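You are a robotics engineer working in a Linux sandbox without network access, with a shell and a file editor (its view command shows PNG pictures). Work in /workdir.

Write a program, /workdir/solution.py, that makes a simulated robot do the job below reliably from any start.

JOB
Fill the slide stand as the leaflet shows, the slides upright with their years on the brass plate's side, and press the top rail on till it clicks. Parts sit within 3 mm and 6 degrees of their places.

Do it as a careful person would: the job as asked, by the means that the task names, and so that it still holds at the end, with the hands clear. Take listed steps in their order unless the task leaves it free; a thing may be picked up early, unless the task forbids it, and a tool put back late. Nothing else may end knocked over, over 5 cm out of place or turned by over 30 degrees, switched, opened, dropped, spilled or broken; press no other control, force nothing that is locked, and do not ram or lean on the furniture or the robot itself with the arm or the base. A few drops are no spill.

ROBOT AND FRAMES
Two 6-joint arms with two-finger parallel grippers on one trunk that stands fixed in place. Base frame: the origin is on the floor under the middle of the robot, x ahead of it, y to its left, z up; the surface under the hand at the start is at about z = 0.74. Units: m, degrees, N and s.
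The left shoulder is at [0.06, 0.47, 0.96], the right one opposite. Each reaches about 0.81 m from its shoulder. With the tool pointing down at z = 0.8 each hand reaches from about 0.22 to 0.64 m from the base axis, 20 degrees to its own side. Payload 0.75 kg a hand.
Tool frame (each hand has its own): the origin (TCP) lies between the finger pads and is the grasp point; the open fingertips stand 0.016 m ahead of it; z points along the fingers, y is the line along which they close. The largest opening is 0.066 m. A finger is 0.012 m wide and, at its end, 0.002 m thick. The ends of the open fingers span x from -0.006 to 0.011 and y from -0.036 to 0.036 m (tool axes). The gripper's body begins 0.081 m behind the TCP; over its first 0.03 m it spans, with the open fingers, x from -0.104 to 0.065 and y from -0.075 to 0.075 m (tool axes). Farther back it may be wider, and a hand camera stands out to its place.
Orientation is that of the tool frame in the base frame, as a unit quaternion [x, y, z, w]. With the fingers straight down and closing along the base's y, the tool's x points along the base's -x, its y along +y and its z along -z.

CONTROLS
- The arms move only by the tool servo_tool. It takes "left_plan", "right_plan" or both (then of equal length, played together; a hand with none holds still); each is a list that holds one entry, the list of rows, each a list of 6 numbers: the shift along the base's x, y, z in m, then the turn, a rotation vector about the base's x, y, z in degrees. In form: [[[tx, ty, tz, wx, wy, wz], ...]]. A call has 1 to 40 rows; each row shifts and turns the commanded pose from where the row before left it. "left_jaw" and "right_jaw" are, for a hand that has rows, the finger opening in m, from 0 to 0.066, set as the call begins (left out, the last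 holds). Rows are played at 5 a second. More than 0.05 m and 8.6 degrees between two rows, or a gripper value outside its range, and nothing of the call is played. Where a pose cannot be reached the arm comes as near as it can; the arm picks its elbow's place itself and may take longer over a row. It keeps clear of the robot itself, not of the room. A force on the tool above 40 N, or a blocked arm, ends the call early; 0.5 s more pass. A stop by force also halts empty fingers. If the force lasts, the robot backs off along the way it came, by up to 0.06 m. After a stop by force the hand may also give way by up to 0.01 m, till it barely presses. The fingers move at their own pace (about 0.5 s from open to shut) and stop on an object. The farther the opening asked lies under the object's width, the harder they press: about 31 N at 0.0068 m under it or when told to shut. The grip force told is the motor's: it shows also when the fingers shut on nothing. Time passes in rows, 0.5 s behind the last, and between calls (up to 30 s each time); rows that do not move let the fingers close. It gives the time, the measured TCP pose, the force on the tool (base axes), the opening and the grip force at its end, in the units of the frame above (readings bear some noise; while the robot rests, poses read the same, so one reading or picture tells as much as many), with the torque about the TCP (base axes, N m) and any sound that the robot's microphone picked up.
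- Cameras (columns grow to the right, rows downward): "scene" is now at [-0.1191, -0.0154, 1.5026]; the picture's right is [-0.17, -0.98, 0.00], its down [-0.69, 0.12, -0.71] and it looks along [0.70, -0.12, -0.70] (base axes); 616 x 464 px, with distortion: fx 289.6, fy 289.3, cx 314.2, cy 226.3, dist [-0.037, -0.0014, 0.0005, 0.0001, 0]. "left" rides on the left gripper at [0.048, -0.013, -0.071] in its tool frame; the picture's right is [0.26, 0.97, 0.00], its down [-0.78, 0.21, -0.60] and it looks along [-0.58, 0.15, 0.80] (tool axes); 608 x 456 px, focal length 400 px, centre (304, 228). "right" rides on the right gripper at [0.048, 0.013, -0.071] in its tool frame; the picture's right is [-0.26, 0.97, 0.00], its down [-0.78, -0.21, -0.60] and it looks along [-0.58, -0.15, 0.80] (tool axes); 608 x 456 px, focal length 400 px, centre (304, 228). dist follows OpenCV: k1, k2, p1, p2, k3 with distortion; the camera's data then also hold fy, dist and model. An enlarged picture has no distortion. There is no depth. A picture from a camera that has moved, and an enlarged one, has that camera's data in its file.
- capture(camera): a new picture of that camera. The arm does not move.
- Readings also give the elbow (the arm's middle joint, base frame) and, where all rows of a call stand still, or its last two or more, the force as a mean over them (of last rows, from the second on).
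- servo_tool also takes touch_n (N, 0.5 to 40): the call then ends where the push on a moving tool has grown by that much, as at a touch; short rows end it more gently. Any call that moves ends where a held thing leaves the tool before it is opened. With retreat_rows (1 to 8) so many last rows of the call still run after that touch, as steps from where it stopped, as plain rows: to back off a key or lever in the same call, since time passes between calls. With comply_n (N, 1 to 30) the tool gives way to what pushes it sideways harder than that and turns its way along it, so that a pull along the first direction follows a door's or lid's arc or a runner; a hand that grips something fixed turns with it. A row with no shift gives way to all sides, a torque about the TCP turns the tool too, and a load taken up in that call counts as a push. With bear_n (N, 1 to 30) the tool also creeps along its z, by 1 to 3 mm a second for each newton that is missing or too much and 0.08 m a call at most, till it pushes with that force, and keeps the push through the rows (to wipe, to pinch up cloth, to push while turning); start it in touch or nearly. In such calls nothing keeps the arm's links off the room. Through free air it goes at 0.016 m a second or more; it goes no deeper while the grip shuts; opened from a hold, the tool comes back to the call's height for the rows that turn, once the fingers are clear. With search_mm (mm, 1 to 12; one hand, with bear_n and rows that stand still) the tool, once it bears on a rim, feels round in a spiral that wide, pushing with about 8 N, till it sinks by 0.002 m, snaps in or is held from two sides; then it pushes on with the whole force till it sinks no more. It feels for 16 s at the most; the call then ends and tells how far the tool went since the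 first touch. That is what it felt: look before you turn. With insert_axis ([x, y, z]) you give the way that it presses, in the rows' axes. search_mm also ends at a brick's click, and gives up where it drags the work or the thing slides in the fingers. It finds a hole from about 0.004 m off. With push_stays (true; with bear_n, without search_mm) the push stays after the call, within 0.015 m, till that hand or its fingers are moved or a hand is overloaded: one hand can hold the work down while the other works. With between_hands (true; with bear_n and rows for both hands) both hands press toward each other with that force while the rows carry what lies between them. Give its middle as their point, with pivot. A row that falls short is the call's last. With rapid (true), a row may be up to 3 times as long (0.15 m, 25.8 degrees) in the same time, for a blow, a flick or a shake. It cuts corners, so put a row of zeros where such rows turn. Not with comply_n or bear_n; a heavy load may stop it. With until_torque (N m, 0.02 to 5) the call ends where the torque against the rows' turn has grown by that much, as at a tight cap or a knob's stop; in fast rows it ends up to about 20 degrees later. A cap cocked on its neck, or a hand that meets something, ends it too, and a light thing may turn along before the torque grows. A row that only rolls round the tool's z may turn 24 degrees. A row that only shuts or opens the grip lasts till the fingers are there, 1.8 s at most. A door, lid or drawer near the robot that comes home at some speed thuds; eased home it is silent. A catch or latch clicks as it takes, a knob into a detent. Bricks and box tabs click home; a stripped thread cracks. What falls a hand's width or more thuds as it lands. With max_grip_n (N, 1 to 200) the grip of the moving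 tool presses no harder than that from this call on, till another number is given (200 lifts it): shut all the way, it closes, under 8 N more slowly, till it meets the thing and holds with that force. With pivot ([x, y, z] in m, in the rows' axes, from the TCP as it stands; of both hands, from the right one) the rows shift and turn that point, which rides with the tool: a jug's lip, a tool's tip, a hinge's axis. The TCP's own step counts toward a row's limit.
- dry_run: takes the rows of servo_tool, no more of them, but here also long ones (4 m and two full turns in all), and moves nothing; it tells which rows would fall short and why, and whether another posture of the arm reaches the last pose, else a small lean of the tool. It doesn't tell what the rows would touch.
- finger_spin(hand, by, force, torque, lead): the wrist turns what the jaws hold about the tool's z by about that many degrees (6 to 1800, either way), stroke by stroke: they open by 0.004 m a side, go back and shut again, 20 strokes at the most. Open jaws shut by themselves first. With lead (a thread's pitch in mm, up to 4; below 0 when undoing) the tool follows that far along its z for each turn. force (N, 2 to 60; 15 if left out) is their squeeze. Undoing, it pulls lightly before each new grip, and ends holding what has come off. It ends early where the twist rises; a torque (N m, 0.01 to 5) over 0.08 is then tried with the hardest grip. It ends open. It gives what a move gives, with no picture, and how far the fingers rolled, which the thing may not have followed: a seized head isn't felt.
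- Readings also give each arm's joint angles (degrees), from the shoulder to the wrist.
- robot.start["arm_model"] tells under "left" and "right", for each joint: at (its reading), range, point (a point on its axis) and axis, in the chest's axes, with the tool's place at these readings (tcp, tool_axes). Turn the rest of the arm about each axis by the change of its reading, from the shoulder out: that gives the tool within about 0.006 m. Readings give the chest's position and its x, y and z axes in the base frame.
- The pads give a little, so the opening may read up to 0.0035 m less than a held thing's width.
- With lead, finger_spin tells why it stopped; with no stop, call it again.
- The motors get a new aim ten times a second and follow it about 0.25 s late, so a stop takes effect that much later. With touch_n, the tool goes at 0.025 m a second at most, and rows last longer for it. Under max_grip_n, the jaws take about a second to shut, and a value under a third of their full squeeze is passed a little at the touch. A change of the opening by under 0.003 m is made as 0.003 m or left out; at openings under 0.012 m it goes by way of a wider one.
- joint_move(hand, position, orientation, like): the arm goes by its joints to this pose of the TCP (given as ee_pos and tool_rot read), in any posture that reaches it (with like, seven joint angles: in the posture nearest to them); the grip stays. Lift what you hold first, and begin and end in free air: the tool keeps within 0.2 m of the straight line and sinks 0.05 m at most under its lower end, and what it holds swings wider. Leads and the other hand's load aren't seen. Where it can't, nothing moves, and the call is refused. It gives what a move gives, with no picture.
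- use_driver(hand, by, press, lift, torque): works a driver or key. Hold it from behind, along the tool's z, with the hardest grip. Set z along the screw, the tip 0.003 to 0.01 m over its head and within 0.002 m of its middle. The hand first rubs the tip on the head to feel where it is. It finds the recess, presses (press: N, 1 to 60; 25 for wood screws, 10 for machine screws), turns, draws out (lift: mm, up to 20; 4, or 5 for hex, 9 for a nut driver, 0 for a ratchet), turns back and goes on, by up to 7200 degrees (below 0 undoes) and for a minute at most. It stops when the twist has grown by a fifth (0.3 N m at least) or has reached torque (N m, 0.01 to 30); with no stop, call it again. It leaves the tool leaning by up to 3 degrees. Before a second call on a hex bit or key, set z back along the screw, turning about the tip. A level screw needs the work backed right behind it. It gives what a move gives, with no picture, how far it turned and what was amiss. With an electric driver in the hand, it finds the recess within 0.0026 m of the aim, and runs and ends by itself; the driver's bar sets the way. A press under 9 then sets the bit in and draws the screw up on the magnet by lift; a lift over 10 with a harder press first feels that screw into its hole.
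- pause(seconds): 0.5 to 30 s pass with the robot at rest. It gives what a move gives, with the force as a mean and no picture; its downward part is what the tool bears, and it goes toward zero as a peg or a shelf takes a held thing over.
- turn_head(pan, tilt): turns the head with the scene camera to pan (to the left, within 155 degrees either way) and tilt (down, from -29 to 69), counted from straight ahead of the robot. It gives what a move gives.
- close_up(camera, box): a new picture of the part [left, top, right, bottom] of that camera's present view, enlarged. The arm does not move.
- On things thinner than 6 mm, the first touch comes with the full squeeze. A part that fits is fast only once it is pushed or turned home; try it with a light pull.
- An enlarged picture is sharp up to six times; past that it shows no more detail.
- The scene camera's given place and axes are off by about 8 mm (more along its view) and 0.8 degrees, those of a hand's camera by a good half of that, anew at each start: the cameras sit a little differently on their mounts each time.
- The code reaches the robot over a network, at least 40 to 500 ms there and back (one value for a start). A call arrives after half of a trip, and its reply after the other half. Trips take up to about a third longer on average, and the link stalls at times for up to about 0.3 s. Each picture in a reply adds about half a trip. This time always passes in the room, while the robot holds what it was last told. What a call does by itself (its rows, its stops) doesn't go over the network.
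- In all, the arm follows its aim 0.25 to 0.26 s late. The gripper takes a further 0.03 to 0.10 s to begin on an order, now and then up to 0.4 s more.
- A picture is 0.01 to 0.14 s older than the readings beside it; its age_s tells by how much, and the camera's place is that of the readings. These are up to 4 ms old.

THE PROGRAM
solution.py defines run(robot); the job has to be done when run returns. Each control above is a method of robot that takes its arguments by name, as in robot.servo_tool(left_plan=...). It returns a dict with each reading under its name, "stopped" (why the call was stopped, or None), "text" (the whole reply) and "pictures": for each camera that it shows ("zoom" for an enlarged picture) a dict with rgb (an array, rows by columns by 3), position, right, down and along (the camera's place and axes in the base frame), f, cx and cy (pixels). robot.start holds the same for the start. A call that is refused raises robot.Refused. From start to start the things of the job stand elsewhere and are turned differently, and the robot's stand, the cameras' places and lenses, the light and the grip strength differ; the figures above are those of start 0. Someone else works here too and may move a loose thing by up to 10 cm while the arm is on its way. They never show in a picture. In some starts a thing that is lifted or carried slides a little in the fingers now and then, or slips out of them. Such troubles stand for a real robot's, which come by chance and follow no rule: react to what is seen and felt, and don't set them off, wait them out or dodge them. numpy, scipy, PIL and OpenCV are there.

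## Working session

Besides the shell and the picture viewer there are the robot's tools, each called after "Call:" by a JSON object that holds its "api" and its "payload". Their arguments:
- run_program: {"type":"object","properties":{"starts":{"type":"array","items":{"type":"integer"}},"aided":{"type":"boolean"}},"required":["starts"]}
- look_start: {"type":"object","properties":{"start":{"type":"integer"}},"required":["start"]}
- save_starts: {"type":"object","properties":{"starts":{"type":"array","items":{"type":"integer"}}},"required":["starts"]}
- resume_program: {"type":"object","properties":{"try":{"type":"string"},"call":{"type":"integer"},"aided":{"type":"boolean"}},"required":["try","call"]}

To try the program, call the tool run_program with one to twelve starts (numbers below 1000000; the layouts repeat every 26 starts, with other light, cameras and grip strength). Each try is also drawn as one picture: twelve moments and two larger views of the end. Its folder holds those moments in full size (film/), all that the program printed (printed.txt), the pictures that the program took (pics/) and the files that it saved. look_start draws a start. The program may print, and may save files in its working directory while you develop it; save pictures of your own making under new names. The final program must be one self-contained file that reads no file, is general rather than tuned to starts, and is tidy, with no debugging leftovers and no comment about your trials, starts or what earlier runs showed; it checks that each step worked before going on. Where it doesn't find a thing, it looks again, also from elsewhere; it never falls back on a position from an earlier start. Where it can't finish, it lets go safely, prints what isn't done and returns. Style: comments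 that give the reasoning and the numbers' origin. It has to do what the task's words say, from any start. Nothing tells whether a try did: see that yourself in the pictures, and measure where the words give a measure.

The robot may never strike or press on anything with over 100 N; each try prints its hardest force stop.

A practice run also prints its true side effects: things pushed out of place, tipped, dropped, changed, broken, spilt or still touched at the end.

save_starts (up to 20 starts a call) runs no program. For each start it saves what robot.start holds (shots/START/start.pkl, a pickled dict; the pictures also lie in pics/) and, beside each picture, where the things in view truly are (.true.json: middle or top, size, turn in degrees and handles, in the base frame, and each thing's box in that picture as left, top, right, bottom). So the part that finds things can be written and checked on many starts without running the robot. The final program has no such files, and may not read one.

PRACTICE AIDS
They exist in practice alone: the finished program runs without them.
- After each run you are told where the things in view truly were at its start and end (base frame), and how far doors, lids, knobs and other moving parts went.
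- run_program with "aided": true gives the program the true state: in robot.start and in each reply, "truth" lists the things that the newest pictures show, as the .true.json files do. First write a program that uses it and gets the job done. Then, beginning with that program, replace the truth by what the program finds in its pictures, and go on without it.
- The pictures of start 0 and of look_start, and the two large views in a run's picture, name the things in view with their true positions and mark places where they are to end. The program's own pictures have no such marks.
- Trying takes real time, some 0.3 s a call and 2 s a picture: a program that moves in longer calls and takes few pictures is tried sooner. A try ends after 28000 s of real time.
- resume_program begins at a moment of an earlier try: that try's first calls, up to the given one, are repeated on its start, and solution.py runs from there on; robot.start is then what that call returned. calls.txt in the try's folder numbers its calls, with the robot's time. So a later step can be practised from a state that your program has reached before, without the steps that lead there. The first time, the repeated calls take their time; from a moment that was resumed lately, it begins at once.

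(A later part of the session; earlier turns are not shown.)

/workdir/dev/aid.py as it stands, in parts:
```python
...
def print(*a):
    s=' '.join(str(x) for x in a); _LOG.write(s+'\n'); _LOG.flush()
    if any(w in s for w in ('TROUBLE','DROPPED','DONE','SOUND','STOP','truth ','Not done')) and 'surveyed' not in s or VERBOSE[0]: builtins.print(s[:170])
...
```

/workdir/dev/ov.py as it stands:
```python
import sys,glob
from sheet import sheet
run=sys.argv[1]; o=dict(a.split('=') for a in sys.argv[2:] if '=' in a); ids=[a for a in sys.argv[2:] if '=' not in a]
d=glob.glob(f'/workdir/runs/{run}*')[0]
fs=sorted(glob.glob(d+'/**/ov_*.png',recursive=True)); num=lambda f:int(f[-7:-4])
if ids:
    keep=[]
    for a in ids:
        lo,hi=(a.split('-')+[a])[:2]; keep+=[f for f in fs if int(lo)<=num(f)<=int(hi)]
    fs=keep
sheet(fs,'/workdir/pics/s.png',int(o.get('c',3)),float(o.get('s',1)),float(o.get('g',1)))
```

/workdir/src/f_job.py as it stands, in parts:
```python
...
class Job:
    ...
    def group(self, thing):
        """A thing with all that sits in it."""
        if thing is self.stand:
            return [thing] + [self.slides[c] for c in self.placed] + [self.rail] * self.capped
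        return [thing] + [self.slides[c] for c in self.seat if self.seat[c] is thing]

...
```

```bash
cd /workdir; sed -n '/^1[5-9][0-9]/,$p' runs/018_start21/log.txt | cut -c1-200 | head -50; grep -A22 -E '^--- (173|174) ' runs/018_start21/texts.txt | grep -E '^---|width|ee_pos|force|tool_rot'
```

```text
151 ov78 held purple 0.96/93 [-0.1 -0.   0.1  0.1 -0.1 -0.1]
151 ov79 locate stand 0.67/362 [-0.2  0.2  0.2 -0.1  0.  -0.1]
151 in [ -0.3   0.3 -15.8  -0.1  -0.2  -0. ]
155 ov80 locate stand 0.81/378 [-0.2 -0.1 -0.8  0.   0.3  0.2]
155 ov81 seated purple 1.00/26 [ 0.   0.3  0.   0.8 -0.2 -0.2]
155 colour 0.956 nan
155 shove rail left x 0.043 z-axis [-0.5  -0.24 -0.83] y-axis [-0.   -0.96  0.28] 4/5 [0.6083 0.0067] 106 -> [ 0.5783 -0.0233] 83
157 ov82 locate rail 1.00/90 [-1.6  1.6  0.4 -0.  -0.1  0. ]
159 ov83 locate rail 1.00/114 [ 0.3  0.3  0.8  0.2 -0.1 -0. ]
166 ov84 after drag rail 0.87/86 [ 7.6  1.7 15.9 -5.1  0.2  3.3]
166 shove rail right x -0.08 z-axis [ 0.26 -0.27 -0.93] y-axis [ 0.    0.96 -0.28] 3/3 [ 0.5943 -0.0276] 83 -> [ 0.5793 -0.0426] 68
169 ov85 locate rail 0.97/176 [-5.2 20.4  4.4  9.1 -0.6 -2.6]
172 ov86 locate rail 0.89/149 [ 5.5 -6.9 -7.   0.1 -0.1 -0.1]
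174 TROUBLE the grip on the rail failed
179 ov87 survey stand 0.86/322 [ 16.1  -4.5 -23.6  -0.6   1.4  -0.4]
180 ov88 survey holder 0.91/169 [  3.3 -24.9 -23.    0.8   1.   -0.8]
181 ov89 survey holder 0.96/209 [ -1.8 -28.3 -26.4   1.4   0.1   1. ]
182 ov90 survey rail 0.98/153 [ -1.  -22.1 -16.4   0.1   0.2   1.3]
182 surveyed stand [0.342 0.051] 8 holder [ 0.556 -0.286] -125 holder [0.504 0.224] -63 rail [ 0.572 -0.028] 89 | truth stand [0.35  0.061] 7 rail [ 0.589 -0.019] 89
182 cap right (array([-0.018,  0.   ,  0.02 ]), array([ 0.5 ,  0.  , -0.87]))
184 ov91 locate rail 0.91/98 [  6.4 -18.1  -8.4   1.6  -0.4  -1. ]
186 ov92 locate rail 0.83/120 [ 0.6 -9.7 -2.8  0.8 -0.5 -0.6]
190 TROUBLE the grip on the rail failed
195 ov93 survey stand 0.85/322 [ 16.3  -4.5 -23.8  -0.6   1.4  -0.4]
196 ov94 survey holder 0.91/169 [  3.3 -24.8 -22.9   0.8   1.   -0.8]
197 ov95 survey holder 0.95/209 [ -1.8 -28.3 -26.3   1.4   0.    1. ]
198 ov96 survey rail 1.00/148 [ -3.4 -29.9 -25.5   0.   -0.2  -0.1]
198 surveyed stand [0.354 0.052] 8 holder [ 0.567 -0.285] -125 holder [0.515 0.225] -63 rail [ 0.607 -0.02 ] 92 | truth stand [0.35  0.061] 7 rail [ 0.605 -0.012] 91
198 shove rail right x -0.04 z-axis [ 0.26 -0.27 -0.93] y-axis [ 0.    0.96 -0.28] 3/3 [ 0.6068 -0.0202] 92 -> [ 0.5768 -0.0202] 77
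200 ov97 locate rail 0.91/111 [ 2.7  1.7 -6.3 -3.1 -0.1  2.3]
202 ov98 locate rail 0.94/135 [ 1.6 -2.4  2.3  0.8 -0.5  0. ]
205 TROUBLE the grip on the rail failed
210 ov99 survey stand 0.86/322 [ 16.2  -4.5 -23.7  -0.6   1.4  -0.4]
211 ov100 survey holder 0.91/169 [  3.3 -24.8 -22.8   0.8   1.   -0.8]
212 ov101 survey holder 0.95/209 [ -1.8 -28.4 -26.4   1.4   0.1   1. ]
213 ov102 survey rail 1.00/148 [ -1.5 -30.1 -25.8   0.1  -0.1   0.2]
213 surveyed stand [0.354 0.052] 8 holder [ 0.568 -0.285] -125 holder [0.516 0.225] -63 rail [ 0.616 -0.018] 92 | truth stand [0.35  0.061] 7 rail [ 0.613 -0.011] 91
213 shove rail right x -0.08 z-axis [ 0.26 -0.27 -0.93] y-axis [ 0.    0.96 -0.28] 3/3 [ 0.6155 -0.018 ] 92 -> [ 0.5855 -0.033 ] 77
215 ov103 locate rail 0.77/120 [-0.4 -0.1 -5.8 -2.7  0.9  0.9]
217 ov104 locate rail 0.84/147 [ 1.8 -1.5  3.2  0.6 -0.9 -0.2]
219 TROUBLE the grip on the rail failed
224 ov105 survey stand 0.85/321 [ 16.3  -4.5 -23.9  -0.6   1.4  -0.4]
225 ov106 survey holder 0.91/169 [  3.3 -24.8 -22.9   0.8   1.   -0.8]
226 ov107 survey holder 0.95/209 [ -1.8 -28.3 -26.4   1.4   0.1   1. ]
227 ov108 survey rail 1.00/153 [ -1.4 -27.9 -26.    0.   -0.1   0.1]
227 surveyed stand [0.354 0.052] 8 holder [ 0.567 -0.285] -125 holder [0.515 0.225] -63 rail [ 0.621 -0.016] 96 | truth stand [0.35  0.061] 7 rail [ 0.619 -0.009] 95
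227 shove rail right x -0.043 z-axis [ 0.5  -0.24 -0.83] y-axis [ 0.    0.96 -0.28] 3/3 [ 0.6209 -0.0161] 96 -> [ 0.5909 -0.0461] 81
229 ov109 locate rail 0.88/90 [ 1.9  2.4  0.6 -1.5 -1.8  0.1]
231 ov110 locate rail 0.91/108 [ 1.6 -1.4  2.7  0.6 -0.9 -0.6]
233 TROUBLE the grip on the rail failed
--- 173 servo_tool {'right_plan': 4, 'right_jaw': 0.042}
left_ee_pos: [0.2709, 0.4432, 1.0625]
left_tool_rot: [-0.016, 1.0, 0.003, -0.005]
left_force: [4.0, -1.0, 1.4]
left_width: 0.0453
left_finger_force: 0.0
right_ee_pos: [0.5599, -0.1035, 0.7644]
right_tool_rot: [-0.668, 0.703, -0.096, 0.225]
right_force: [-11.2, -9.0, 4.8]
right_width: 0.0418
right_finger_force: 0.0
--- 174 servo_tool {'right_plan': 3, 'right_jaw': 0.0}
left_ee_pos: [0.2709, 0.4434, 1.0626]
left_tool_rot: [-0.016, 1.0, 0.003, -0.005]
left_force: [5.1, -0.5, 1.1]
left_mean force: [4.76, -0.69, 1.27]
left_width: 0.0453
left_finger_force: 0.1
right_ee_pos: [0.5649, -0.1028, 0.7683]
right_tool_rot: [-0.664, 0.703, -0.098, 0.234]
right_force: [-1.8, -0.9, 4.0]
right_mean force: [-3.46, -2.91, 4.11]
right_width: 0.0
right_finger_force: 25.5
```

```bash
cd /workdir; grep -n ' cap ' runs/018_start106/log.txt; sed -n '/ cap /,$p' runs/018_start106/log.txt | grep -v 'locate stand' | cut -c1-200 | uniq -f3 | head -90
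```

```text
153:214 cap left (array([0.023, 0.   , 0.017]), array([-0.5 ,  0.  , -0.87]))
214 cap left (array([0.023, 0.   , 0.017]), array([-0.5 ,  0.  , -0.87]))
216 ov104 locate rail 0.99/147 [-5.4  1.8  1.8  0.1 -0.5 -0.4]
218 ov105 locate rail 1.00/265 [ 0.5  1.  -0.3 -0.6 -0.3  0.1]
227 ov108 rail rail 0.65/173 [  2.1 -10.4  -3.3  -2.4  -0.9   1.6]
227 rail [ 2.4 -9.9 32.  -2.4 -1.3  1.1]
232 ov112 rail rail 0.67/139 [-2.  -1.   2.1 -0.6 -0.3  1.4]
232 rail over [-1.3 -1.  12.1 -0.6 -0.4  1.2]
236 ov116 rail rail 0.67/142 [ 0.6 -1.  -1.  -0.1  0.2 -0.2]
236 rail over [ 1.5 -2.2  8.8  1.1 -0.1  1.7]
242 ov120 rail rail 0.70/141 [-0.9  0.3  0.2 -0.1 -0.1  0.3]
242 rail over [ 2.6  0.6  9.3  1.2 -0.7  1.8]
247 ov124 rail rail 0.68/143 [ 1.   0.2  0.1  0.5  0.4 -0.6]
247 rail over [ 0.6 -1.1 12.8  1.8  0.4  1.6]
252 ov128 rail rail 0.68/139 [-1.1  1.4  0.7  0.1 -0.8  1.3]
252 rail over [-1.3  1.5 12.4  0.  -0.7  1.4]
257 ov132 rail rail 0.66/140 [ 1.9 -3.6 -1.6 -0.8  0.5 -1. ]
257 rail over [ 2.9 -4.4  9.6  1.   0.6  2.1]
257 TROUBLE the rail does not go over the posts
262 ov134 survey stand 0.75/400 [ -2.9 -13.2 -12.7  -0.3  -0.7  -1.6]
263 ov135 survey holder 0.96/214 [ 5.  -0.9 -2.2  0.8 -0.7  2.7]
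264 ov136 survey holder 0.99/197 [ -0.9 -15.  -12.9   0.7  -1.    2.6]
264 surveyed stand [0.315 0.103] -50 holder [0.399 0.364] -121 holder [ 0.438 -0.192] -101 | truth stand [0.334 0.096] -50 rail [0.263 0.421] 178
270 ov139 rail rail 0.72/159 [13.1 16.5 -1.9 -0.9 -0.3 -0.2]
270 rail [15.6 19.4 28.5 -1.2 -1.4 -0.3]
276 ov143 rail rail 0.72/136 [ 1.2 -5.5 -1.3 -1.3  0.3  0.3]
276 rail over [-0.8 -5.5 11.5  0.6  0.2  3. ]
281 ov147 rail rail 0.69/144 [-0.3 -1.   0.1 -0.2  0.6 -0.8]
281 rail over [-1.8 -0.1 12.9  3.1  0.1  4.4]
285 ov151 rail rail 0.68/145 [-0.5  3.9  0.8  0.9 -0.1  0.1]
285 rail over [-1.4  4.3 12.   2.9 -0.7  3.2]
291 ov155 rail rail 0.66/148 [ 9.1  2.9  1.7  1.3 -0.  -0.5]
291 rail over [ 8.8  2.9 14.8  2.9 -0.   2.3]
296 ov159 rail rail 0.71/139 [ 1.3  3.8  1.7  0.9 -1.2  2.1]
296 rail over [ 0.9  3.7 13.4  0.9 -1.3  2. ]
301 ov163 rail rail 0.65/138 [-4.3 -2.5 -0.7 -0.5  1.  -1.9]
301 rail over [-5.4 -2.  11.6  1.5  1.   1.8]
301 TROUBLE the rail does not go over the posts
306 ov165 survey stand 0.73/400 [ -3.  -13.3 -12.8  -0.3  -0.7  -1.6]
307 ov166 survey holder 0.94/214 [ 4.9 -1.2 -2.1  0.8 -0.7 -1.3]
308 ov167 survey holder 0.99/197 [ -0.9 -14.9 -12.8   0.7  -1.    2.6]
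308 surveyed stand [0.315 0.103] -50 holder [0.398 0.364] -121 holder [ 0.437 -0.192] -101 | truth stand [0.334 0.096] -50 rail [0.262 0.419] 178
313 ov170 rail rail 0.46/169 [-8.6 -5.5 -5.2  5.1  5.8  4.9]
313 TROUBLE the rail is not seen over the stand
317 ov172 survey stand 0.74/400 [ -2.9 -13.2 -12.6  -0.3  -0.7  -1.6]
318 ov173 survey holder 0.95/214 [ 5.  -0.9 -2.2  0.8 -0.7  2.7]
319 ov174 survey holder 0.99/197 [ -0.9 -14.9 -12.8   0.7  -1.    2.6]
319 surveyed stand [0.315 0.103] -50 holder [0.399 0.364] -121 holder [ 0.438 -0.192] -101 | truth stand [0.334 0.096] -50 rail [0.263 0.42 ] 178
   STOP 323 stopped in row 12 (left hand): the arm was blocked; the commanded pose is now the measured one
323 TROUBLE the right arm was stopped: stopped in row 12 (left hand): the arm was blocked; the commanded pose is now the measured one
324 TROUBLE the left arm fell short of its aim
```

```bash
cd /workdir/dev; python3 ov.py 018_start21 82-86 91-92 97-98 c=3 s=0.8; cp ../pics/s.png ../pics/s1.png; python3 ov.py 018_start106 104-105 108-109 112-113 124-125 170 c=3 s=0.8;  grep -A22 -E '^--- (22[89]|23[03]|23[4789]|24[34]|32[0-5]) ' ../runs/018_start106/texts.txt | grep -E '^---|left_ee_pos|left_joint|reach|stopped'| cut -c1-250
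```

```text
--- 228 servo_tool {'left_plan': 4}
left_ee_pos: [0.3127, 0.1039, 0.8971]
left_joint angles: [56.9, 8.4, 0.0, 118.4, -8.4, 22.7, -169.1]
--- 229 servo_tool {'left_plan': 2}
left_ee_pos: [0.3131, 0.1041, 0.8964]
left_joint angles: [56.6, 8.5, 0.0, 118.5, -7.7, 22.5, -170.5]
--- 230 capture {'camera': 'right'}
--- 231 servo_tool {'right_plan': 18, 'right_jaw': 0.066}
left_ee_pos: [0.3131, 0.1053, 0.8946]
left_joint angles: [56.5, 8.5, 0.0, 118.7, -7.6, 22.4, -170.6]
--- 233 servo_tool {'left_plan': 2}
left_ee_pos: [0.3123, 0.1064, 0.8922]
left_joint angles: [55.9, 8.5, 0.0, 119.4, -3.8, 21.2, -173.1]
--- 234 capture {'camera': 'right'}
--- 235 servo_tool {'right_plan': 19, 'right_jaw': 0.066}
left_ee_pos: [0.3121, 0.1073, 0.8925]
left_joint angles: [55.7, 8.4, 0.0, 119.6, -3.4, 21.1, -173.5]
--- 237 servo_tool {'left_plan': 2}
left_ee_pos: [0.3124, 0.1046, 0.8959]
left_joint angles: [56.0, 8.3, 0.0, 118.9, -4.0, 21.8, -173.2]
--- 238 servo_tool {'left_plan': 2}
left_ee_pos: [0.3112, 0.1033, 0.8964]
left_joint angles: [56.5, 8.3, 0.0, 118.8, -5.3, 21.8, -171.7]
--- 239 servo_tool {'left_plan': 2}
left_ee_pos: [0.3096, 0.1061, 0.8934]
left_joint angles: [56.1, 8.3, 0.0, 119.3, -3.1, 21.9, -173.7]
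--- 240 capture {'camera': 'right'}
--- 243 servo_tool {'left_plan': 2}
left_ee_pos: [0.3112, 0.1084, 0.8934]
left_joint angles: [55.6, 8.1, 0.0, 119.5, -2.3, 21.8, -174.4]
--- 244 servo_tool {'left_plan': 2}
left_ee_pos: [0.3115, 0.1069, 0.8945]
left_joint angles: [55.8, 8.1, 0.0, 119.4, -3.3, 21.7, -173.2]
--- 245 capture {'camera': 'right'}
--- 320 servo_tool {'left_plan': 14}
left_ee_pos: [0.3112, 0.0833, 0.9191]
left_joint angles: [58.3, 48.8, 0.0, 45.6, -3.3, 116.8, 5.8]
--- 321 servo_tool {'right_plan': 21, 'right_jaw': 0.066}
left_ee_pos: [0.3111, 0.0839, 0.9174]
left_joint angles: [58.3, 49.0, 0.0, 45.7, -3.3, 116.7, 5.8]
--- 322 capture {'camera': 'right'}
--- 323 servo_tool {'right_plan': 19, 'right_jaw': 0.066}
left_ee_pos: [0.3243, 0.0936, 0.9157]
left_joint angles: [56.2, 49.0, 0.0, 45.9, -3.2, 116.6, 5.9]
--- 324 servo_tool {'left_plan': 15}
left_ee_pos: [0.3231, 0.0922, 0.9158]
left_joint angles: [56.4, 49.0, 0.0, 45.9, -3.2, 116.6, 5.9]
left hand out of reach, approached as far as the arm can: row 1 (row 1: the arm would meet the other arm; short by 0.015 m and 2.0 degrees)
--- 325 servo_tool {'left_plan': 15}
left_ee_pos: [0.3231, 0.0922, 0.9158]
left_joint angles: [56.4, 49.0, 0.0, 45.9, -3.2, 116.6, 5.9]
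left hand out of reach, approached as far as the arm can: row 1 (row 1: the arm would meet the other arm; short by 0.004 m and 0.0 degrees)
```

View /workdir/pics/s1.png

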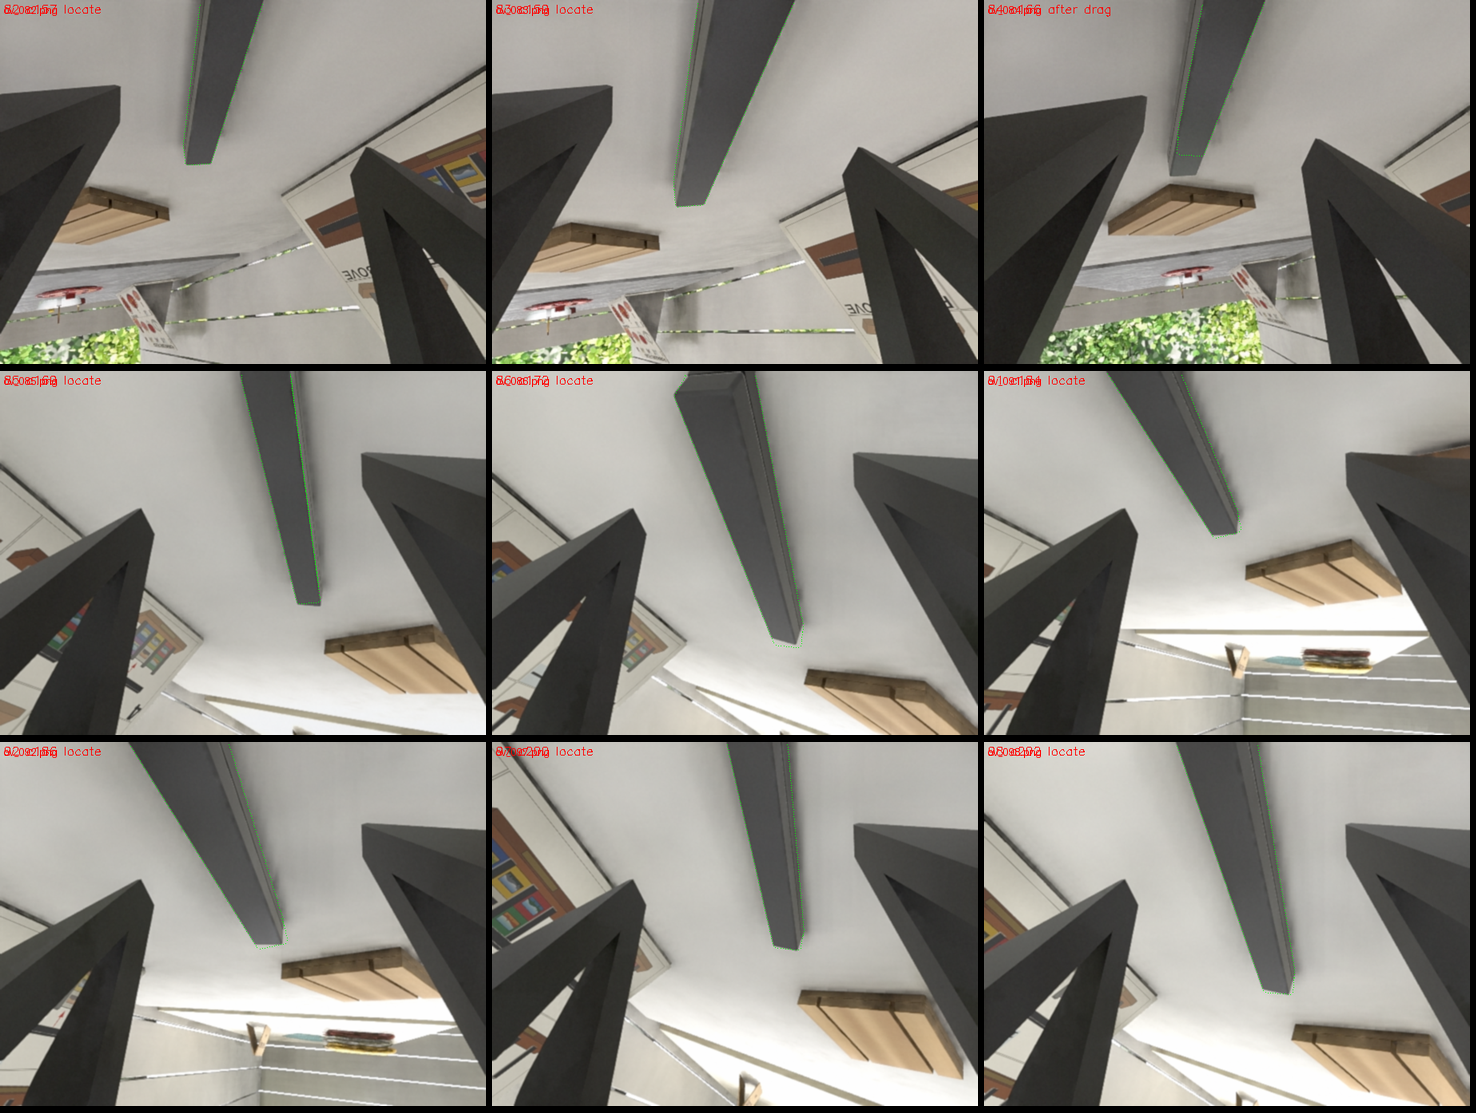

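View /workdir/pics/s.png

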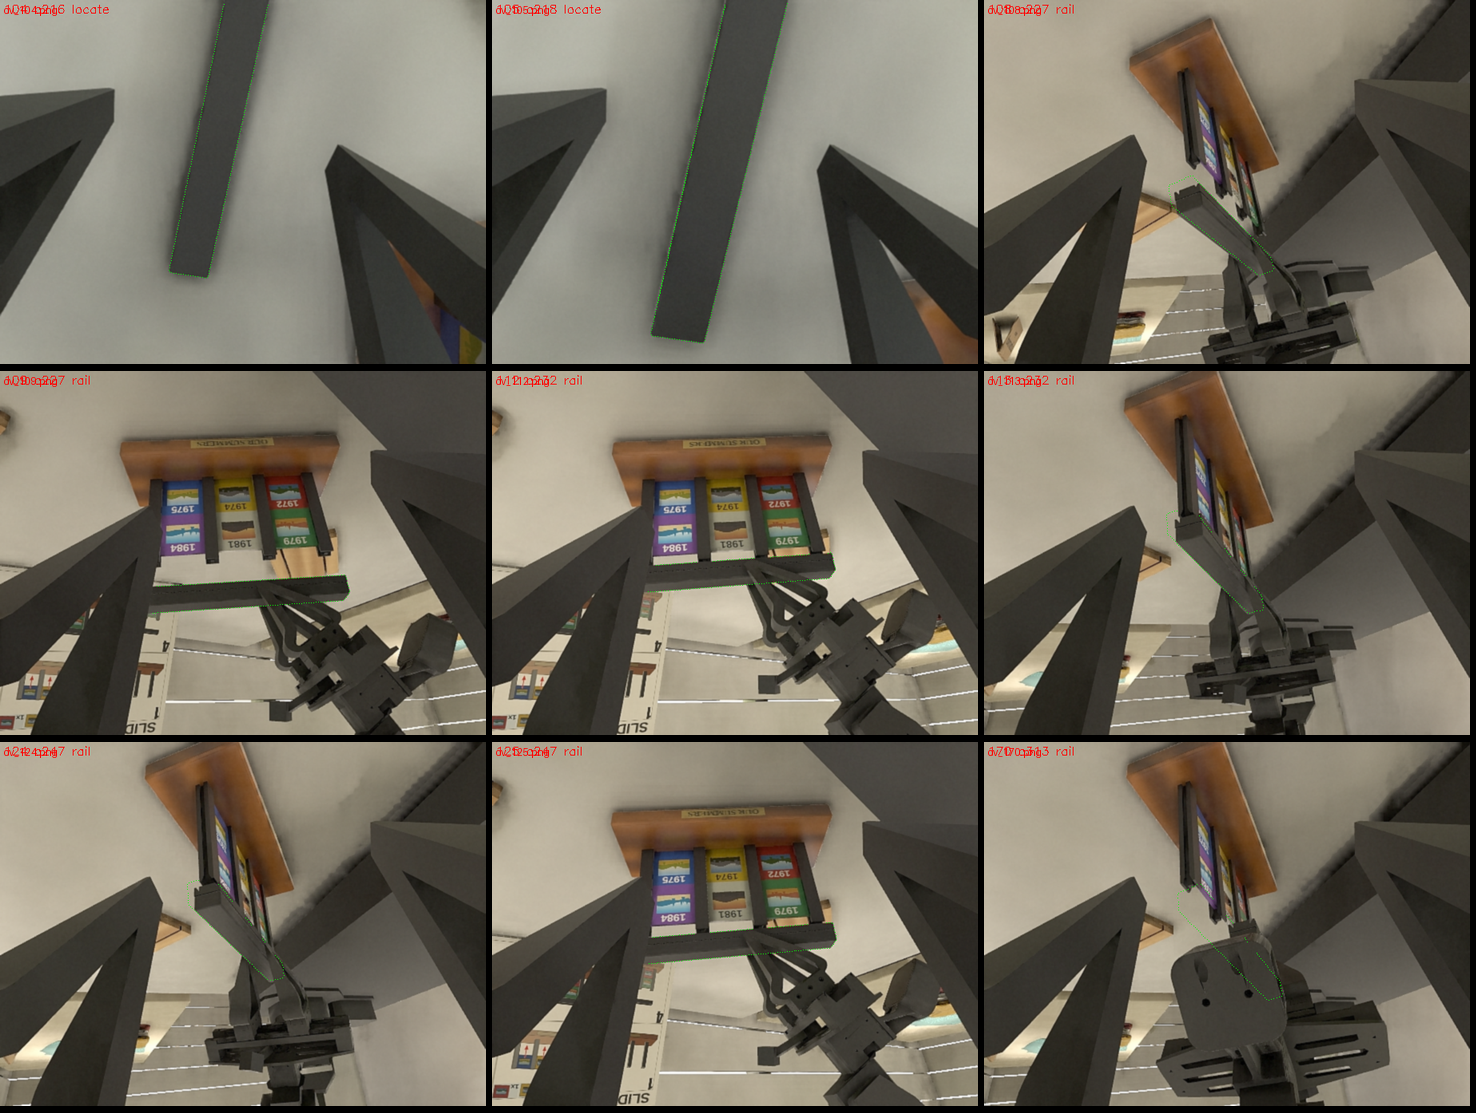

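```bash
cd /workdir/dev; for s in 101 104; do sed -n '1,32p' ../runs/018_start$s/log.txt | grep -v 'survey ' | cut -c1-210; echo; done; sed -n '/^ 5[0-9]/,/^ 9[0-9]/p' ../runs/018_start102/log.txt | grep -v 'survey ' | cut -c1-210; grep -h -E ' (colour|seated|year) ' ../runs/018*/log.txt | awk '{if($2=="colour")printf "c%s y%s | ",$3,$4; else if($2=="year") printf "\nY%s ",$3; else printf "%s %s ",$4,$5}'; grep -h press ../runs/018*/log.txt | cut -c1-110
```

```text
 11 plate 1.0 10.839 0.2
 11 surveyed stand [ 0.425 -0.034] -74 holder [0.45 0.22] -126 holder [ 0.504 -0.328] -67 rail [ 0.671 -0.304] 86 | truth stand [ 0.427 -0.034] -74 rail [ 0.673 -0.304] 85
 11 shove stand right x 0.03 z-axis [ 0.  0. -1.] y-axis [-1.  0.  0.] 15/15 [ 0.4255 -0.034 ] -74 -> [ 0.3355 -0.049 ] -179
 13 ov4 locate stand 0.93/262 [-1.7 -7.1 -0.9 -0.   2.3  0.1]
 16 ov5 locate stand 0.92/329 [-0.1  0.6  0.5 -0.   0.   0.1]
   STOP 21 stopped in row 2 (right hand): the held thing left the tool; the commanded pose is now the measured one
21 TROUBLE the right arm was stopped: stopped in row 2 (right hand): the held thing left the tool; the commanded pose is now the measured one
 29 surveyed stand [ 0.333 -0.048] -121 holder [0.453 0.22 ] -126 holder [ 0.508 -0.328] -67 rail [ 0.675 -0.303] 86 | truth stand [ 0.333 -0.048] -122 rail [ 0.673 -0.304] 85
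 29 shove stand right x -0.03 z-axis [ 0.  0. -1.] y-axis [-1.  0.  0.] 9/9 [ 0.3334 -0.0476] -121 -> [ 0.3334 -0.0476] 179
 31 ov10 locate stand 0.90/348 [-0.6 -2.3 -1.3  0.2 -0.5  0.1]
 33 ov11 locate stand 0.93/374 [ 0.3  0.7 -0.5 -0.1 -0.   0.1]
 40 ov12 after drag stand 0.12/336 [ 4.3 -1.2  2.  -0.2  0.8 -5.5]
40 TROUBLE lost sight of the stand
 48 surveyed stand [ 0.353 -0.063] -152 holder [0.455 0.222] -126 holder [ 0.509 -0.327] -67 rail [ 0.675 -0.302] 86 | truth stand [ 0.352 -0.065] -152 rail [ 0.673 -0.304] 85
 48 shove stand right x -0.027 z-axis [ 0.  0. -1.] y-axis [0. 1. 0.] 5/5 [ 0.3526 -0.063 ] -152 -> [ 0.3376 -0.048 ] 178
 51 ov17 locate stand 0.87/264 [-2.7  0.   0.9 -0.1 -0.4  0.2]
 53 ov18 locate stand 0.79/310 [-0.2 -1.3 -0.2 -0.  -0.  -0.2]
 60 ov19 after drag stand 0.96/196 [  4.7   0.9   2.8   0.7   0.  -26.8]
 60 slide red right (array([0.   , 0.003, 0.013]), array([ 0.,  0., -1.])) 0.022
 62 ov20 locate holder 0.90/276 [ 3.   6.1  1.4 -1.2 -0.1  0.5]

 11 plate 1.0 5.907 0.133
 11 surveyed stand [ 0.588 -0.131] -40 holder [0.436 0.149] -123 holder [ 0.566 -0.366] -112 rail [ 0.347 -0.118] 36 | truth stand [ 0.588 -0.123] -40 rail [ 0.351 -0.113] 37
 11 shove rail right x 0.003 z-axis [ 0.  0. -1.] y-axis [0. 1. 0.] 11/11 [ 0.3471 -0.1179] 36 -> [ 0.3471 -0.2679] -9
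 13 ov4 locate rail 1.00/186 [-6.4  8.7  2.9 -0.1 -2.8 -3. ]
 15 ov5 locate rail 1.00/216 [-1.9  1.9  0.1  1.2  0.2 -0. ]
 22 ov6 after drag rail 1.00/191 [ 0.7  3.8  1.4  4.3 -0.4 -0.3]
 22 shove stand right x -0.03 z-axis [ 0.    0.26 -0.97] y-axis [-1.  0.  0.] 21/21 [ 0.588  -0.1311] -40 -> [ 0.333  -0.0561] 177
 24 ov7 locate stand 0.91/264 [ 1.9  4.1 -1.6  1.  -0.5  1. ]
 26 ov8 locate stand 0.81/330 [-1.2 -0.1 -0.8 -0.2  0.1 -0.1]
26 TROUBLE the stand is not where it was
 34 surveyed stand [ 0.588 -0.131] -40 holder [0.437 0.15 ] -123 holder [ 0.567 -0.365] -112 rail [ 0.341 -0.264] 171 | truth stand [ 0.588 -0.123] -40 rail [ 0.346 -0.26 ] -9
 34 shove stand right x 0.03 z-axis [ 0.    0.26 -0.97] y-axis [-1.  0.  0.] 22/22 [ 0.5885 -0.1305] -40 -> [ 0.3335 -0.0555] 177
 36 ov13 locate stand 0.91/240 [-0.3 -1.1 -0.8 -0.2  0.8  0.1]
 38 ov14 locate stand 0.92/308 [-0.5 -0.6 -1.5 -0.2  0.3 -0.1]
 48 ov15 after drag stand 0.21/209 [ 2.3  0.  -6.5 -0.8  0.5 -6.1]
48 TROUBLE lost sight of the stand
 56 surveyed stand [ 0.34  -0.046] -141 holder [0.432 0.149] -123 holder [ 0.562 -0.365] -112 rail [ 0.336 -0.265] 171 | truth stand [ 0.346 -0.041] -140 rail [ 0.346 -0.26 ] -9
 56 shove stand right x -0.027 z-axis [ 0.  0. -1.] y-axis [0. 1. 0.] 8/8 [ 0.3404 -0.0455] -141 -> [ 0.3404 -0.0455] 167
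 59 ov20 locate stand 0.87/263 [0.6 2.9 1.  1.4 0.4 0. ]
 61 ov21 locate stand 0.78/323 [ 0.5 -0.3 -0.1 -0.1  0.1 -0.1]

 52 ov17 held red 0.96/108 [-0.   0.1 -0.1 -0.1 -0.1 -0.2]
 52 ov18 locate stand 0.93/166 [ 0.2  0.2  0.1  0.  -0.1 -0. ]
 52 over [ 0.7 -1.2  2.4 -0.6  0.2 -0.3]
 54 ov19 held red 0.99/92 [-0.1 -0.2  0.1  0.2 -0.  -0. ]
 54 ov20 locate stand 1.00/187 [ 0.1 -0.5  0.2  0.1  0.1  0.1]
 54 in [ -0.6   0.1 -12.4   0.3  -0.    0.1]
 58 ov21 locate stand 0.98/345 [-0.4  3.3  0.8 -0.2 -0.2  1.2]
 58 ov22 seated red 0.92/26 [ 0.  -0.   0.1 -0.2  0.  -0. ]
 58 colour 0.978 0.706
 58 slide yellow left (array([ 0.   , -0.001,  0.013]), array([ 0.  ,  0.34, -0.94])) 0.046
 61 ov23 locate holder 0.84/166 [ 0.6  5.   0.5  0.9 -2.1 -1.4]
 64 ov24 locate holder 0.80/215 [-0.1  1.7 -0.4 -0.2 -0.1 -0.4]
 64 ov25 slide yellow 0.93/87 [-0.  -0.1  0.1  0.   0.   0. ]
 64 year 0.938
 69 ov26 held yellow 0.97/113 [ 0.9 -0.  -0.5  2.5 -0.5  0.1]
 69 ov27 locate stand 0.84/211 [ 4.1  1.8  0.   0.2 -0.7  2. ]
69 TROUBLE the stand is not where it was
 75 surveyed stand [0.381 0.105] -15 holder [ 0.617 -0.256] -95 holder [0.582 0.277] -100 rail [ 0.289 -0.069] 104 | truth stand [0.381 0.1  ] -15 rail [ 0.29  -0.074] 104
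 77 ov32 held yellow 0.98/113 [-0.   0.1  0.1  0.1  0.  -0. ]
 77 ov33 locate stand 0.90/244 [-1.9  1.5  0.5 -0.4  0.1 -1.5]
 80 ov34 held yellow 0.94/113 [-0.   0.  -0.  -0.1  0.   0. ]
 80 ov35 locate stand 0.85/226 [-0.7  0.9  1.6 -0.1 -0.1 -0.7]
80 TROUBLE the stand is not where it was
 86 surveyed stand [0.381 0.105] -15 holder [ 0.617 -0.256] -95 holder [0.582 0.277] -100 rail [ 0.289 -0.069] 104 | truth stand [0.381 0.1  ] -15 rail [ 0.29  -0.074] 104
 88 ov40 held yellow 0.98/113 [ 0.   0.1  0.1  0.1  0.  -0. ]
 88 ov41 locate stand 0.88/229 [ 0.1  0.6 -0.2 -0.  -0.1 -0.2]
 91 ov42 held yellow 0.97/112 [ 0.   0.1 -0.  -0.1  0.   0. ]

Y0.858 red 1.00/25 c0.933 ynan | 
Y0.963 yellow 0.79/14 c0.8 y0.53 | 
Y0.843 blue 1.00/26 c1.0 y0.638 | 
Y0.882 green 0.96/26 c1.0 ynan | 
Y1.041 white 0.88/26 c1.0 ynan | 
Y0.775 purple 1.00/26 c1.0 y0.495 | 
Y0.953 red 0.92/26 c0.978 y0.706 | 
Y0.938 yellow 0.93/14 c0.8 ynan | 
Y0.73 blue 1.00/26 c1.0 ynan | 
Y0.992 green 1.00/27 c1.0 y0.628 | 
Y1.305 white 1.00/27 c1.0 y0.525 | 
Y0.665 purple 1.00/26 c1.0 ynan | 
Y0.949 red 1.00/26 c0.911 ynan | 
Y0.948 yellow 0.86/14 c0.778 y0.447 | 
Y0.816 blue 1.00/26 c0.978 y0.546 | 
Y0.897 green 1.00/27 c0.978 ynan | 
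Y0.96 white 0.96/26 c1.0 ynan | 
Y0.746 purple 1.00/26 c1.0 y0.421 | 
Y0.863 red 1.00/26 c0.933 ynan | 
Y0.885 yellow 0.46/26 c0.667 y0.406 | 
Y0.821 blue 0.96/26 c0.978 y0.493 | 
Y0.876 green 0.96/26 c1.0 ynan | 
Y1.048 white 0.92/26 c1.0 ynan | 
Y0.74 purple 1.00/26 c1.0 y0.377 | 
Y1.025 red 0.93/14 c0.911 y0.649 | 
Y0.887 yellow 0.58/26 c0.8 ynan | 
Y0.793 blue 1.00/26 c1.0 ynan | 
Y1.008 green 0.92/26 c0.978 y0.616 | 
Y1.133 white 1.00/26 c1.0 y0.446 | 
Y0.704 purple 1.00/26 c1.0 ynan | 
Y0.775 red 1.00/27 c0.978 y0.849 | 
Y0.73 yellow 0.27/26 c0.733 y0.425 | 
Y0.772 blue 0.96/25 c0.889 ynan | 
Y1.034 green 1.00/26 c0.978 y0.738 | 
Y1.342 white 0.93/27 c1.0 y0.645 | 
Y0.709 purple 0.92/26 c0.956 ynan | 
Y0.921 red 0.92/25 c0.889 y0.592 | 
Y0.762 yellow 0.93/14 c0.773 y0.371 | 
Y0.777 blue 0.96/26 c0.911 y0.488 | 
Y1.015 green 1.00/25 c0.933 y0.531 | 
Y0.966 white 0.85/26 c1.0 ynan | 
Y0.706 purple 1.00/25 c0.933 y0.387 | 
Y0.953 red 1.00/26 c0.911 y0.626 | 
Y0.849 yellow 0.71/14 c0.556 ynan | 
Y0.754 blue 0.92/26 c0.778 ynan | 
Y0.995 green 0.92/26 c0.978 y0.571 | 
Y1.17 white 0.96/27 c1.0 y0.44 | 
Y0.528 purple 1.00/26 c0.956 ynan | 229 press 4 [ 0.3  0.1 -0.3  0.  -0.2 -0. ] [3.0, 4.4, 13.5]
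230 press 7 [ 0.3 -0.1 -0.3  0.2 -0.2 -0.1] [3.8, 3.5, 14.5]
231 press 10 [ 0.2 -0.1 -0.3  0.1 -0.3 -0.1] [1.5, 0.9, 17.2]
232 press 13 [ 0.2 -0.1 -0.3  0.1 -0.3 -0. ] [-1.8, -6.7, 16.5]
233 press 16 [ 0.2 -0.1 -0.3  0.  -0.2 -0. ] [-2.9, -4.2, 20.3]
234 press 19 [-0.1 -0.7 -1.2 -0.1 -0.1 -0. ] [-2.0, -5.6, 22.2]
206 press 4 [ 0.3  0.5 -0.3 -0.  -0.1  0.2] [4.6, -4.6, 13.8]
207 press 7 [ 0.2  0.6 -0.4 -0.  -0.2  0.2] [4.8, -5.2, 17.5]
208 press 10 [ 0.1  0.8 -0.4 -0.  -0.2  0.2] [4.9, -6.3, 17.7]
209 press 13 [ 0.   0.8 -0.6  0.1 -0.1  0.2] [5.1, -4.6, 19.8]
210 press 16 [-0.2  1.  -0.8  0.1 -0.1  0.2] [-5.1, 6.6, 19.1]
211 press 19 [-0.2  0.8 -1.6  0.5  0.2  0.4] [-8.4, 10.6, 21.6]
185 press 4 [ 0.2  0.1 -1.5 -0.1  0.1  0.1] [7.2, -16.8, 11.3]
186 press 7 [ 0.   0.3 -1.4 -0.1  0.2  0.2] [-5.1, 14.0, 7.5]
187 press 10 [-0.3  0.4 -1.6 -0.2  0.3  0.3] [3.6, -7.4, 14.7]
188 press 13 [-0.3  0.3 -1.7  0.1  0.5  0.5] [-5.3, 14.8, 12.6]
189 press 16 [-0.3  0.2 -1.8  0.1  0.5  0.4] [2.9, -4.6, 18.1]
190 press 19 [ 0.  -0.2 -2.4  0.3  0.6  0.4] [-7.2, 20.0, 18.7]
191 press 22 [ 0.1  0.4 -2.9  0.2  0.6  0.3] [6.7, -16.6, 28.9]
230 press 4 [ 0.1 -1.2 -2.3 -0.1 -0.  -0.3] [4.5, 4.5, 11.9]
231 press 7 [ 0.3 -1.1 -2.6 -0.1  0.3 -0.5] [-7.0, -13.9, 9.4]
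232 press 10 [ 0.6 -0.8 -2.9 -0.5  0.6 -0.5] [-2.2, -6.1, 13.2]
233 press 13 [ 0.4 -0.5 -3.7 -0.7  0.6 -0.5] [-6.3, -12.0, 14.5]
234 press 16 [ 0.3 -0.9 -4.9 -0.8  0.7 -0.7] [0.2, -2.8, 19.7]
167 press 4 [ 0.   0.7 -2.3 -0.   0.2 -0.1] [-4.7, 7.5, 4.4]
168 press 7 [-0.2  0.8 -2.4  0.2  0.4 -0.1] [-7.4, 10.4, 5.3]
169 press 10 [-0.1  0.7 -2.5  0.2  0.4 -0.1] [-7.2, 13.1, 9.4]
170 press 13 [ 0.   0.5 -2.5  0.3  0.5 -0.1] [-7.9, 12.7, 13.0]
171 press 16 [ 0.2  0.3 -2.6  0.6  0.7 -0.1] [-5.2, 9.0, 16.0]
172 press 19 [ 0.2  0.4 -2.7  0.7  0.7 -0.1] [-8.3, 12.7, 17.7]
173 press 22 [ 0.6  0.7 -3.5  0.7  0.7 -0.1] [2.5, 0.1, 25.7]
166 press 4 [ 0.  -0.1 -0.4  0.2  0.2 -0. ] [1.7, 3.8, 10.1]
167 press 7 [ 0.  -0.2 -0.6  0.3  0.3 -0.2] [2.2, 3.5, 12.7]
168 press 10 [-0.1 -0.3 -0.7 -0.1  0.1 -0.1] [-1.6, -2.1, 14.4]
169 press 13 [ 0.1 -0.2 -1.  -0.2  0.  -0.1] [0.2, 1.4, 16.3]
```

```bash
cd /workdir; cat > dev/slips.py <<'E'
import glob,re,sys
for f in sorted(glob.glob(f'/workdir/runs/{sys.argv[1]}*/log.txt')):
    out=[]
    for l in open(f):
        m=re.search(r'held (\w+) ([\d.]+)/(\d+) \[(.*)\]',l)
        if m:
            d=[float(x) for x in m.group(4).split()]
            if max(map(abs,d[:3]))>1.9 or max(map(abs,d[3:]))>3.5: out.append(f"{l.split()[0]}:{m.group(1)}{d}")
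    print(f.split('/')[-2],*out)
E
python3 dev/slips.py 018; for s in 12 101 102 103 104 105; do echo $s; sed -n '/snap/,$p' runs/018_start$s/log.txt | grep -E 'shove|after drag' | cut -c1-170; done; grep -h -E 'rail (over|on) ' runs/018_start{12,101,102,103,104,105}/log.txt
```

```text
018_start101
018_start102
018_start103 46:red[2.0, 0.1, 0.1, 0.0, -0.0, 0.1] 66:yellow[2.0, -0.2, -0.9, 3.0, -0.0, -0.0] 111:green[-0.4, -0.0, -3.8, 0.3, -0.0, -0.2] 152:purple[1.3, -0.0, -4.2, 0.2, -0.2, -0.2]
018_start104 78:red[-2.0, -0.4, 0.5, -0.2, 0.1, -0.1]
018_start105
018_start106 57:red[-0.7, 2.5, 0.7, 1.3, 0.3, -0.2] 159:white[-0.1, 1.9, -0.9, -4.2, 0.9, 2.8] 169:white[0.3, -0.9, 2.2, 7.2, 0.9, -1.0]
018_start12
018_start21 36:red[-2.7, -0.2, -0.2, 2.8, 0.7, 0.1] 84:blue[0.0, -0.6, -2.6, -3.1, 0.2, -0.0] 101:green[1.3, 0.2, -4.6, 3.2, -5.3, -3.4] 104:green[1.8, 1.3, -0.5, -2.4, 4.7, 3.0] 121:white[-0.6, -1.2, -8.0, 9.6, 1.8, 1.3]
12
172 shove stand left x 0.003 z-axis [ 0.  0. -1.] y-axis [0. 1. 0.] 7/7 [0.303  0.0143] 88 -> [0.393  0.0293] 88
184 ov91 after drag stand 0.80/276 [-2.9  3.1  3.4  0.   0.  -0.5]
101
237 shove stand right x -0.003 z-axis [ 0.  0. -1.] y-axis [-0. -1.  0.] 12/12 [ 0.3535 -0.0675] -155 -> [ 0.4285 -0.0375] -73
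249 ov119 after drag stand 0.81/275 [-3.3 -1.7  1.7 -0.4  0.2  1.2]
102
214 shove stand left x 0.0 z-axis [ 0.26  0.   -0.97] y-axis [0. 1. 0.] 9/9 [0.3813 0.1051] -15 -> [0.4863 0.0151] -75
226 ov110 after drag stand 0.99/187 [ 0.   1.8 -1.2 -0.4  0.1 -2.4]
103
194 shove stand right x 0.003 z-axis [ 0.  0. -1.] y-axis [0. 1. 0.] 5/5 [ 0.3545 -0.0508] 171 -> [ 0.4145 -0.0808] -174
207 ov99 after drag stand 0.81/251 [-0.7 -2.8  1.9  0.3  0.2  0.5]
104
237 shove stand right x -0.0 z-axis [-0.26  0.   -0.97] y-axis [-0. -1.  0.] 12/17 [ 0.3531 -0.0676] -158 -> [ 0.5181 -0.1126] -75
249 ov129 after drag stand 0.99/179 [-5.  -1.   2.3 -0.1  0.2  0.6]
249 shove stand left x -0.091 z-axis [ 0.71  0.   -0.71] y-axis [0. 1. 0.] 6/6 [ 0.5125 -0.1122] -79 -> [ 0.5875 -0.1272] -41
262 ov132 after drag stand 0.81/120 [-0.4  0.8 -4.6  4.7 -0.2  3.8]
262 shove stand left x -0.091 z-axis [ 0.71  0.   -0.71] y-axis [0. 1. 0.] 3/3 [ 0.5562 -0.1509] -51 -> [ 0.5862 -0.1359] -44
274 ov135 after drag stand 0.75/146 [-0.7 -3.9  2.3 -1.1 -0.2  3.6]
274 shove stand left x -0.091 z-axis [ 0.71  0.   -0.71] y-axis [0. 1. 0.] 3/3 [ 0.5639 -0.1574] -49 -> [ 0.5939 -0.1274] -41
286 ov138 after drag stand 0.87/141 [ 1.3  0.2  0.3  2.7  0.5 -0.6]
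105
176 shove stand right x -0.008 z-axis [ 0.5  -0.   -0.87] y-axis [-0. -1.  0.] 13/13 [0.3664 0.0433] 15 -> [ 0.5464 -0.0017] 37
188 ov92 after drag stand 0.88/370 [-1.3  0.1  3.2 -0.1 -0.1  1. ]
161 rail over [ 0.2  0.2 10.8 -0.1  0.  -0.2]
165 rail on [ 0.3 -0.2  2.3 -0.2  0.5 -0.3]
218 rail over [ 0.2  2.9 12.1  1.9 -0.2  0.5]
224 rail over [ 0.2  1.  11.7  0.2  0.   0.1]
228 rail on [ 0.4  0.2  1.4 -0.1 -0.3  0. ]
201 rail over [ 0.3 -0.5 10.5  0.2 -0.5 -0.2]
205 rail on [-0.5 -0.1  0.9 -0.6 -0.1 -0.2]
180 rail over [ 0.6 -1.1 10.7  0.5 -0.4 -0.1]
184 rail on [-0.1  0.8  4.1  1.2  0.   0.5]
195 rail over [-0.1  5.2 12.9  3.2  0.3  0.3]
200 rail over [-0.9 -0.1 10.1  0.8  0.2 -0.1]
204 rail on [ 0.7  3.8  4.8  1.5  0.4 -0.4]
210 rail over [ 0.2 -2.5 10.4  0.3 -0.6  0.3]
216 rail over [ 0.2 -0.8 10.4 -1.4  0.2 -0.9]
221 rail over [-0.2  1.1 12.7  0.8 -0.2  0.8]
225 rail over [-0.6  0.4 12.5  0.2 -0.1  0.3]
229 rail on [ 0.9  0.4  3.2 -1.9 -0.6  0.1]
162 rail over [-0.9 -0.2 11.7  0.1  0.4 -0.1]
166 rail on [ 0.4  1.2  2.4  0.6 -0.2  0.3]
```

```bash
cd /workdir; python3 - <<'E'
import cv2,numpy as np
a=cv2.imread('runs/018_start106/ov_108.png')[0:400,130:430]; b=cv2.imread('runs/018_start106/ov_106.png')[0:400,130:430]; c=cv2.imread('runs/018_start106/ov_107.png')[0:400,130:430]
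im=np.hstack([a,b,c]); im=(255*(im/255.)**0.7).astype(np.uint8)
cv2.imwrite('pics/s.png',cv2.resize(im,None,fx=2,fy=2,interpolation=cv2.INTER_CUBIC))
E
grep -E 'ov10[5-9]|ov11[0-3]' runs/018_start106/log.txt
```

```text
218 ov105 locate rail 1.00/265 [ 0.5  1.  -0.3 -0.6 -0.3  0.1]
225 ov106 locate stand 0.86/288 [-6.4 -1.   3.8  3.  -3.6 -3.7]
227 ov107 locate stand 0.86/342 [-0.2  1.2  0.8  0.6  0.6  0.6]
227 ov108 rail rail 0.65/173 [  2.1 -10.4  -3.3  -2.4  -0.9   1.6]
227 ov109 rail rail 0.65/173 [  2.1 -10.4  -3.3  -2.4  -0.9   1.6]
230 ov110 locate stand 0.84/327 [-0.2 -0.1 -0.1  0.1  0.  -0. ]
232 ov111 locate stand 0.82/278 [ 0.  -1.2 -1.1  0.2  0.   0.2]
232 ov112 rail rail 0.67/139 [-2.  -1.   2.1 -0.6 -0.3  1.4]
232 ov113 rail rail 0.67/139 [-2.  -1.   2.1 -0.6 -0.3  1.4]
```

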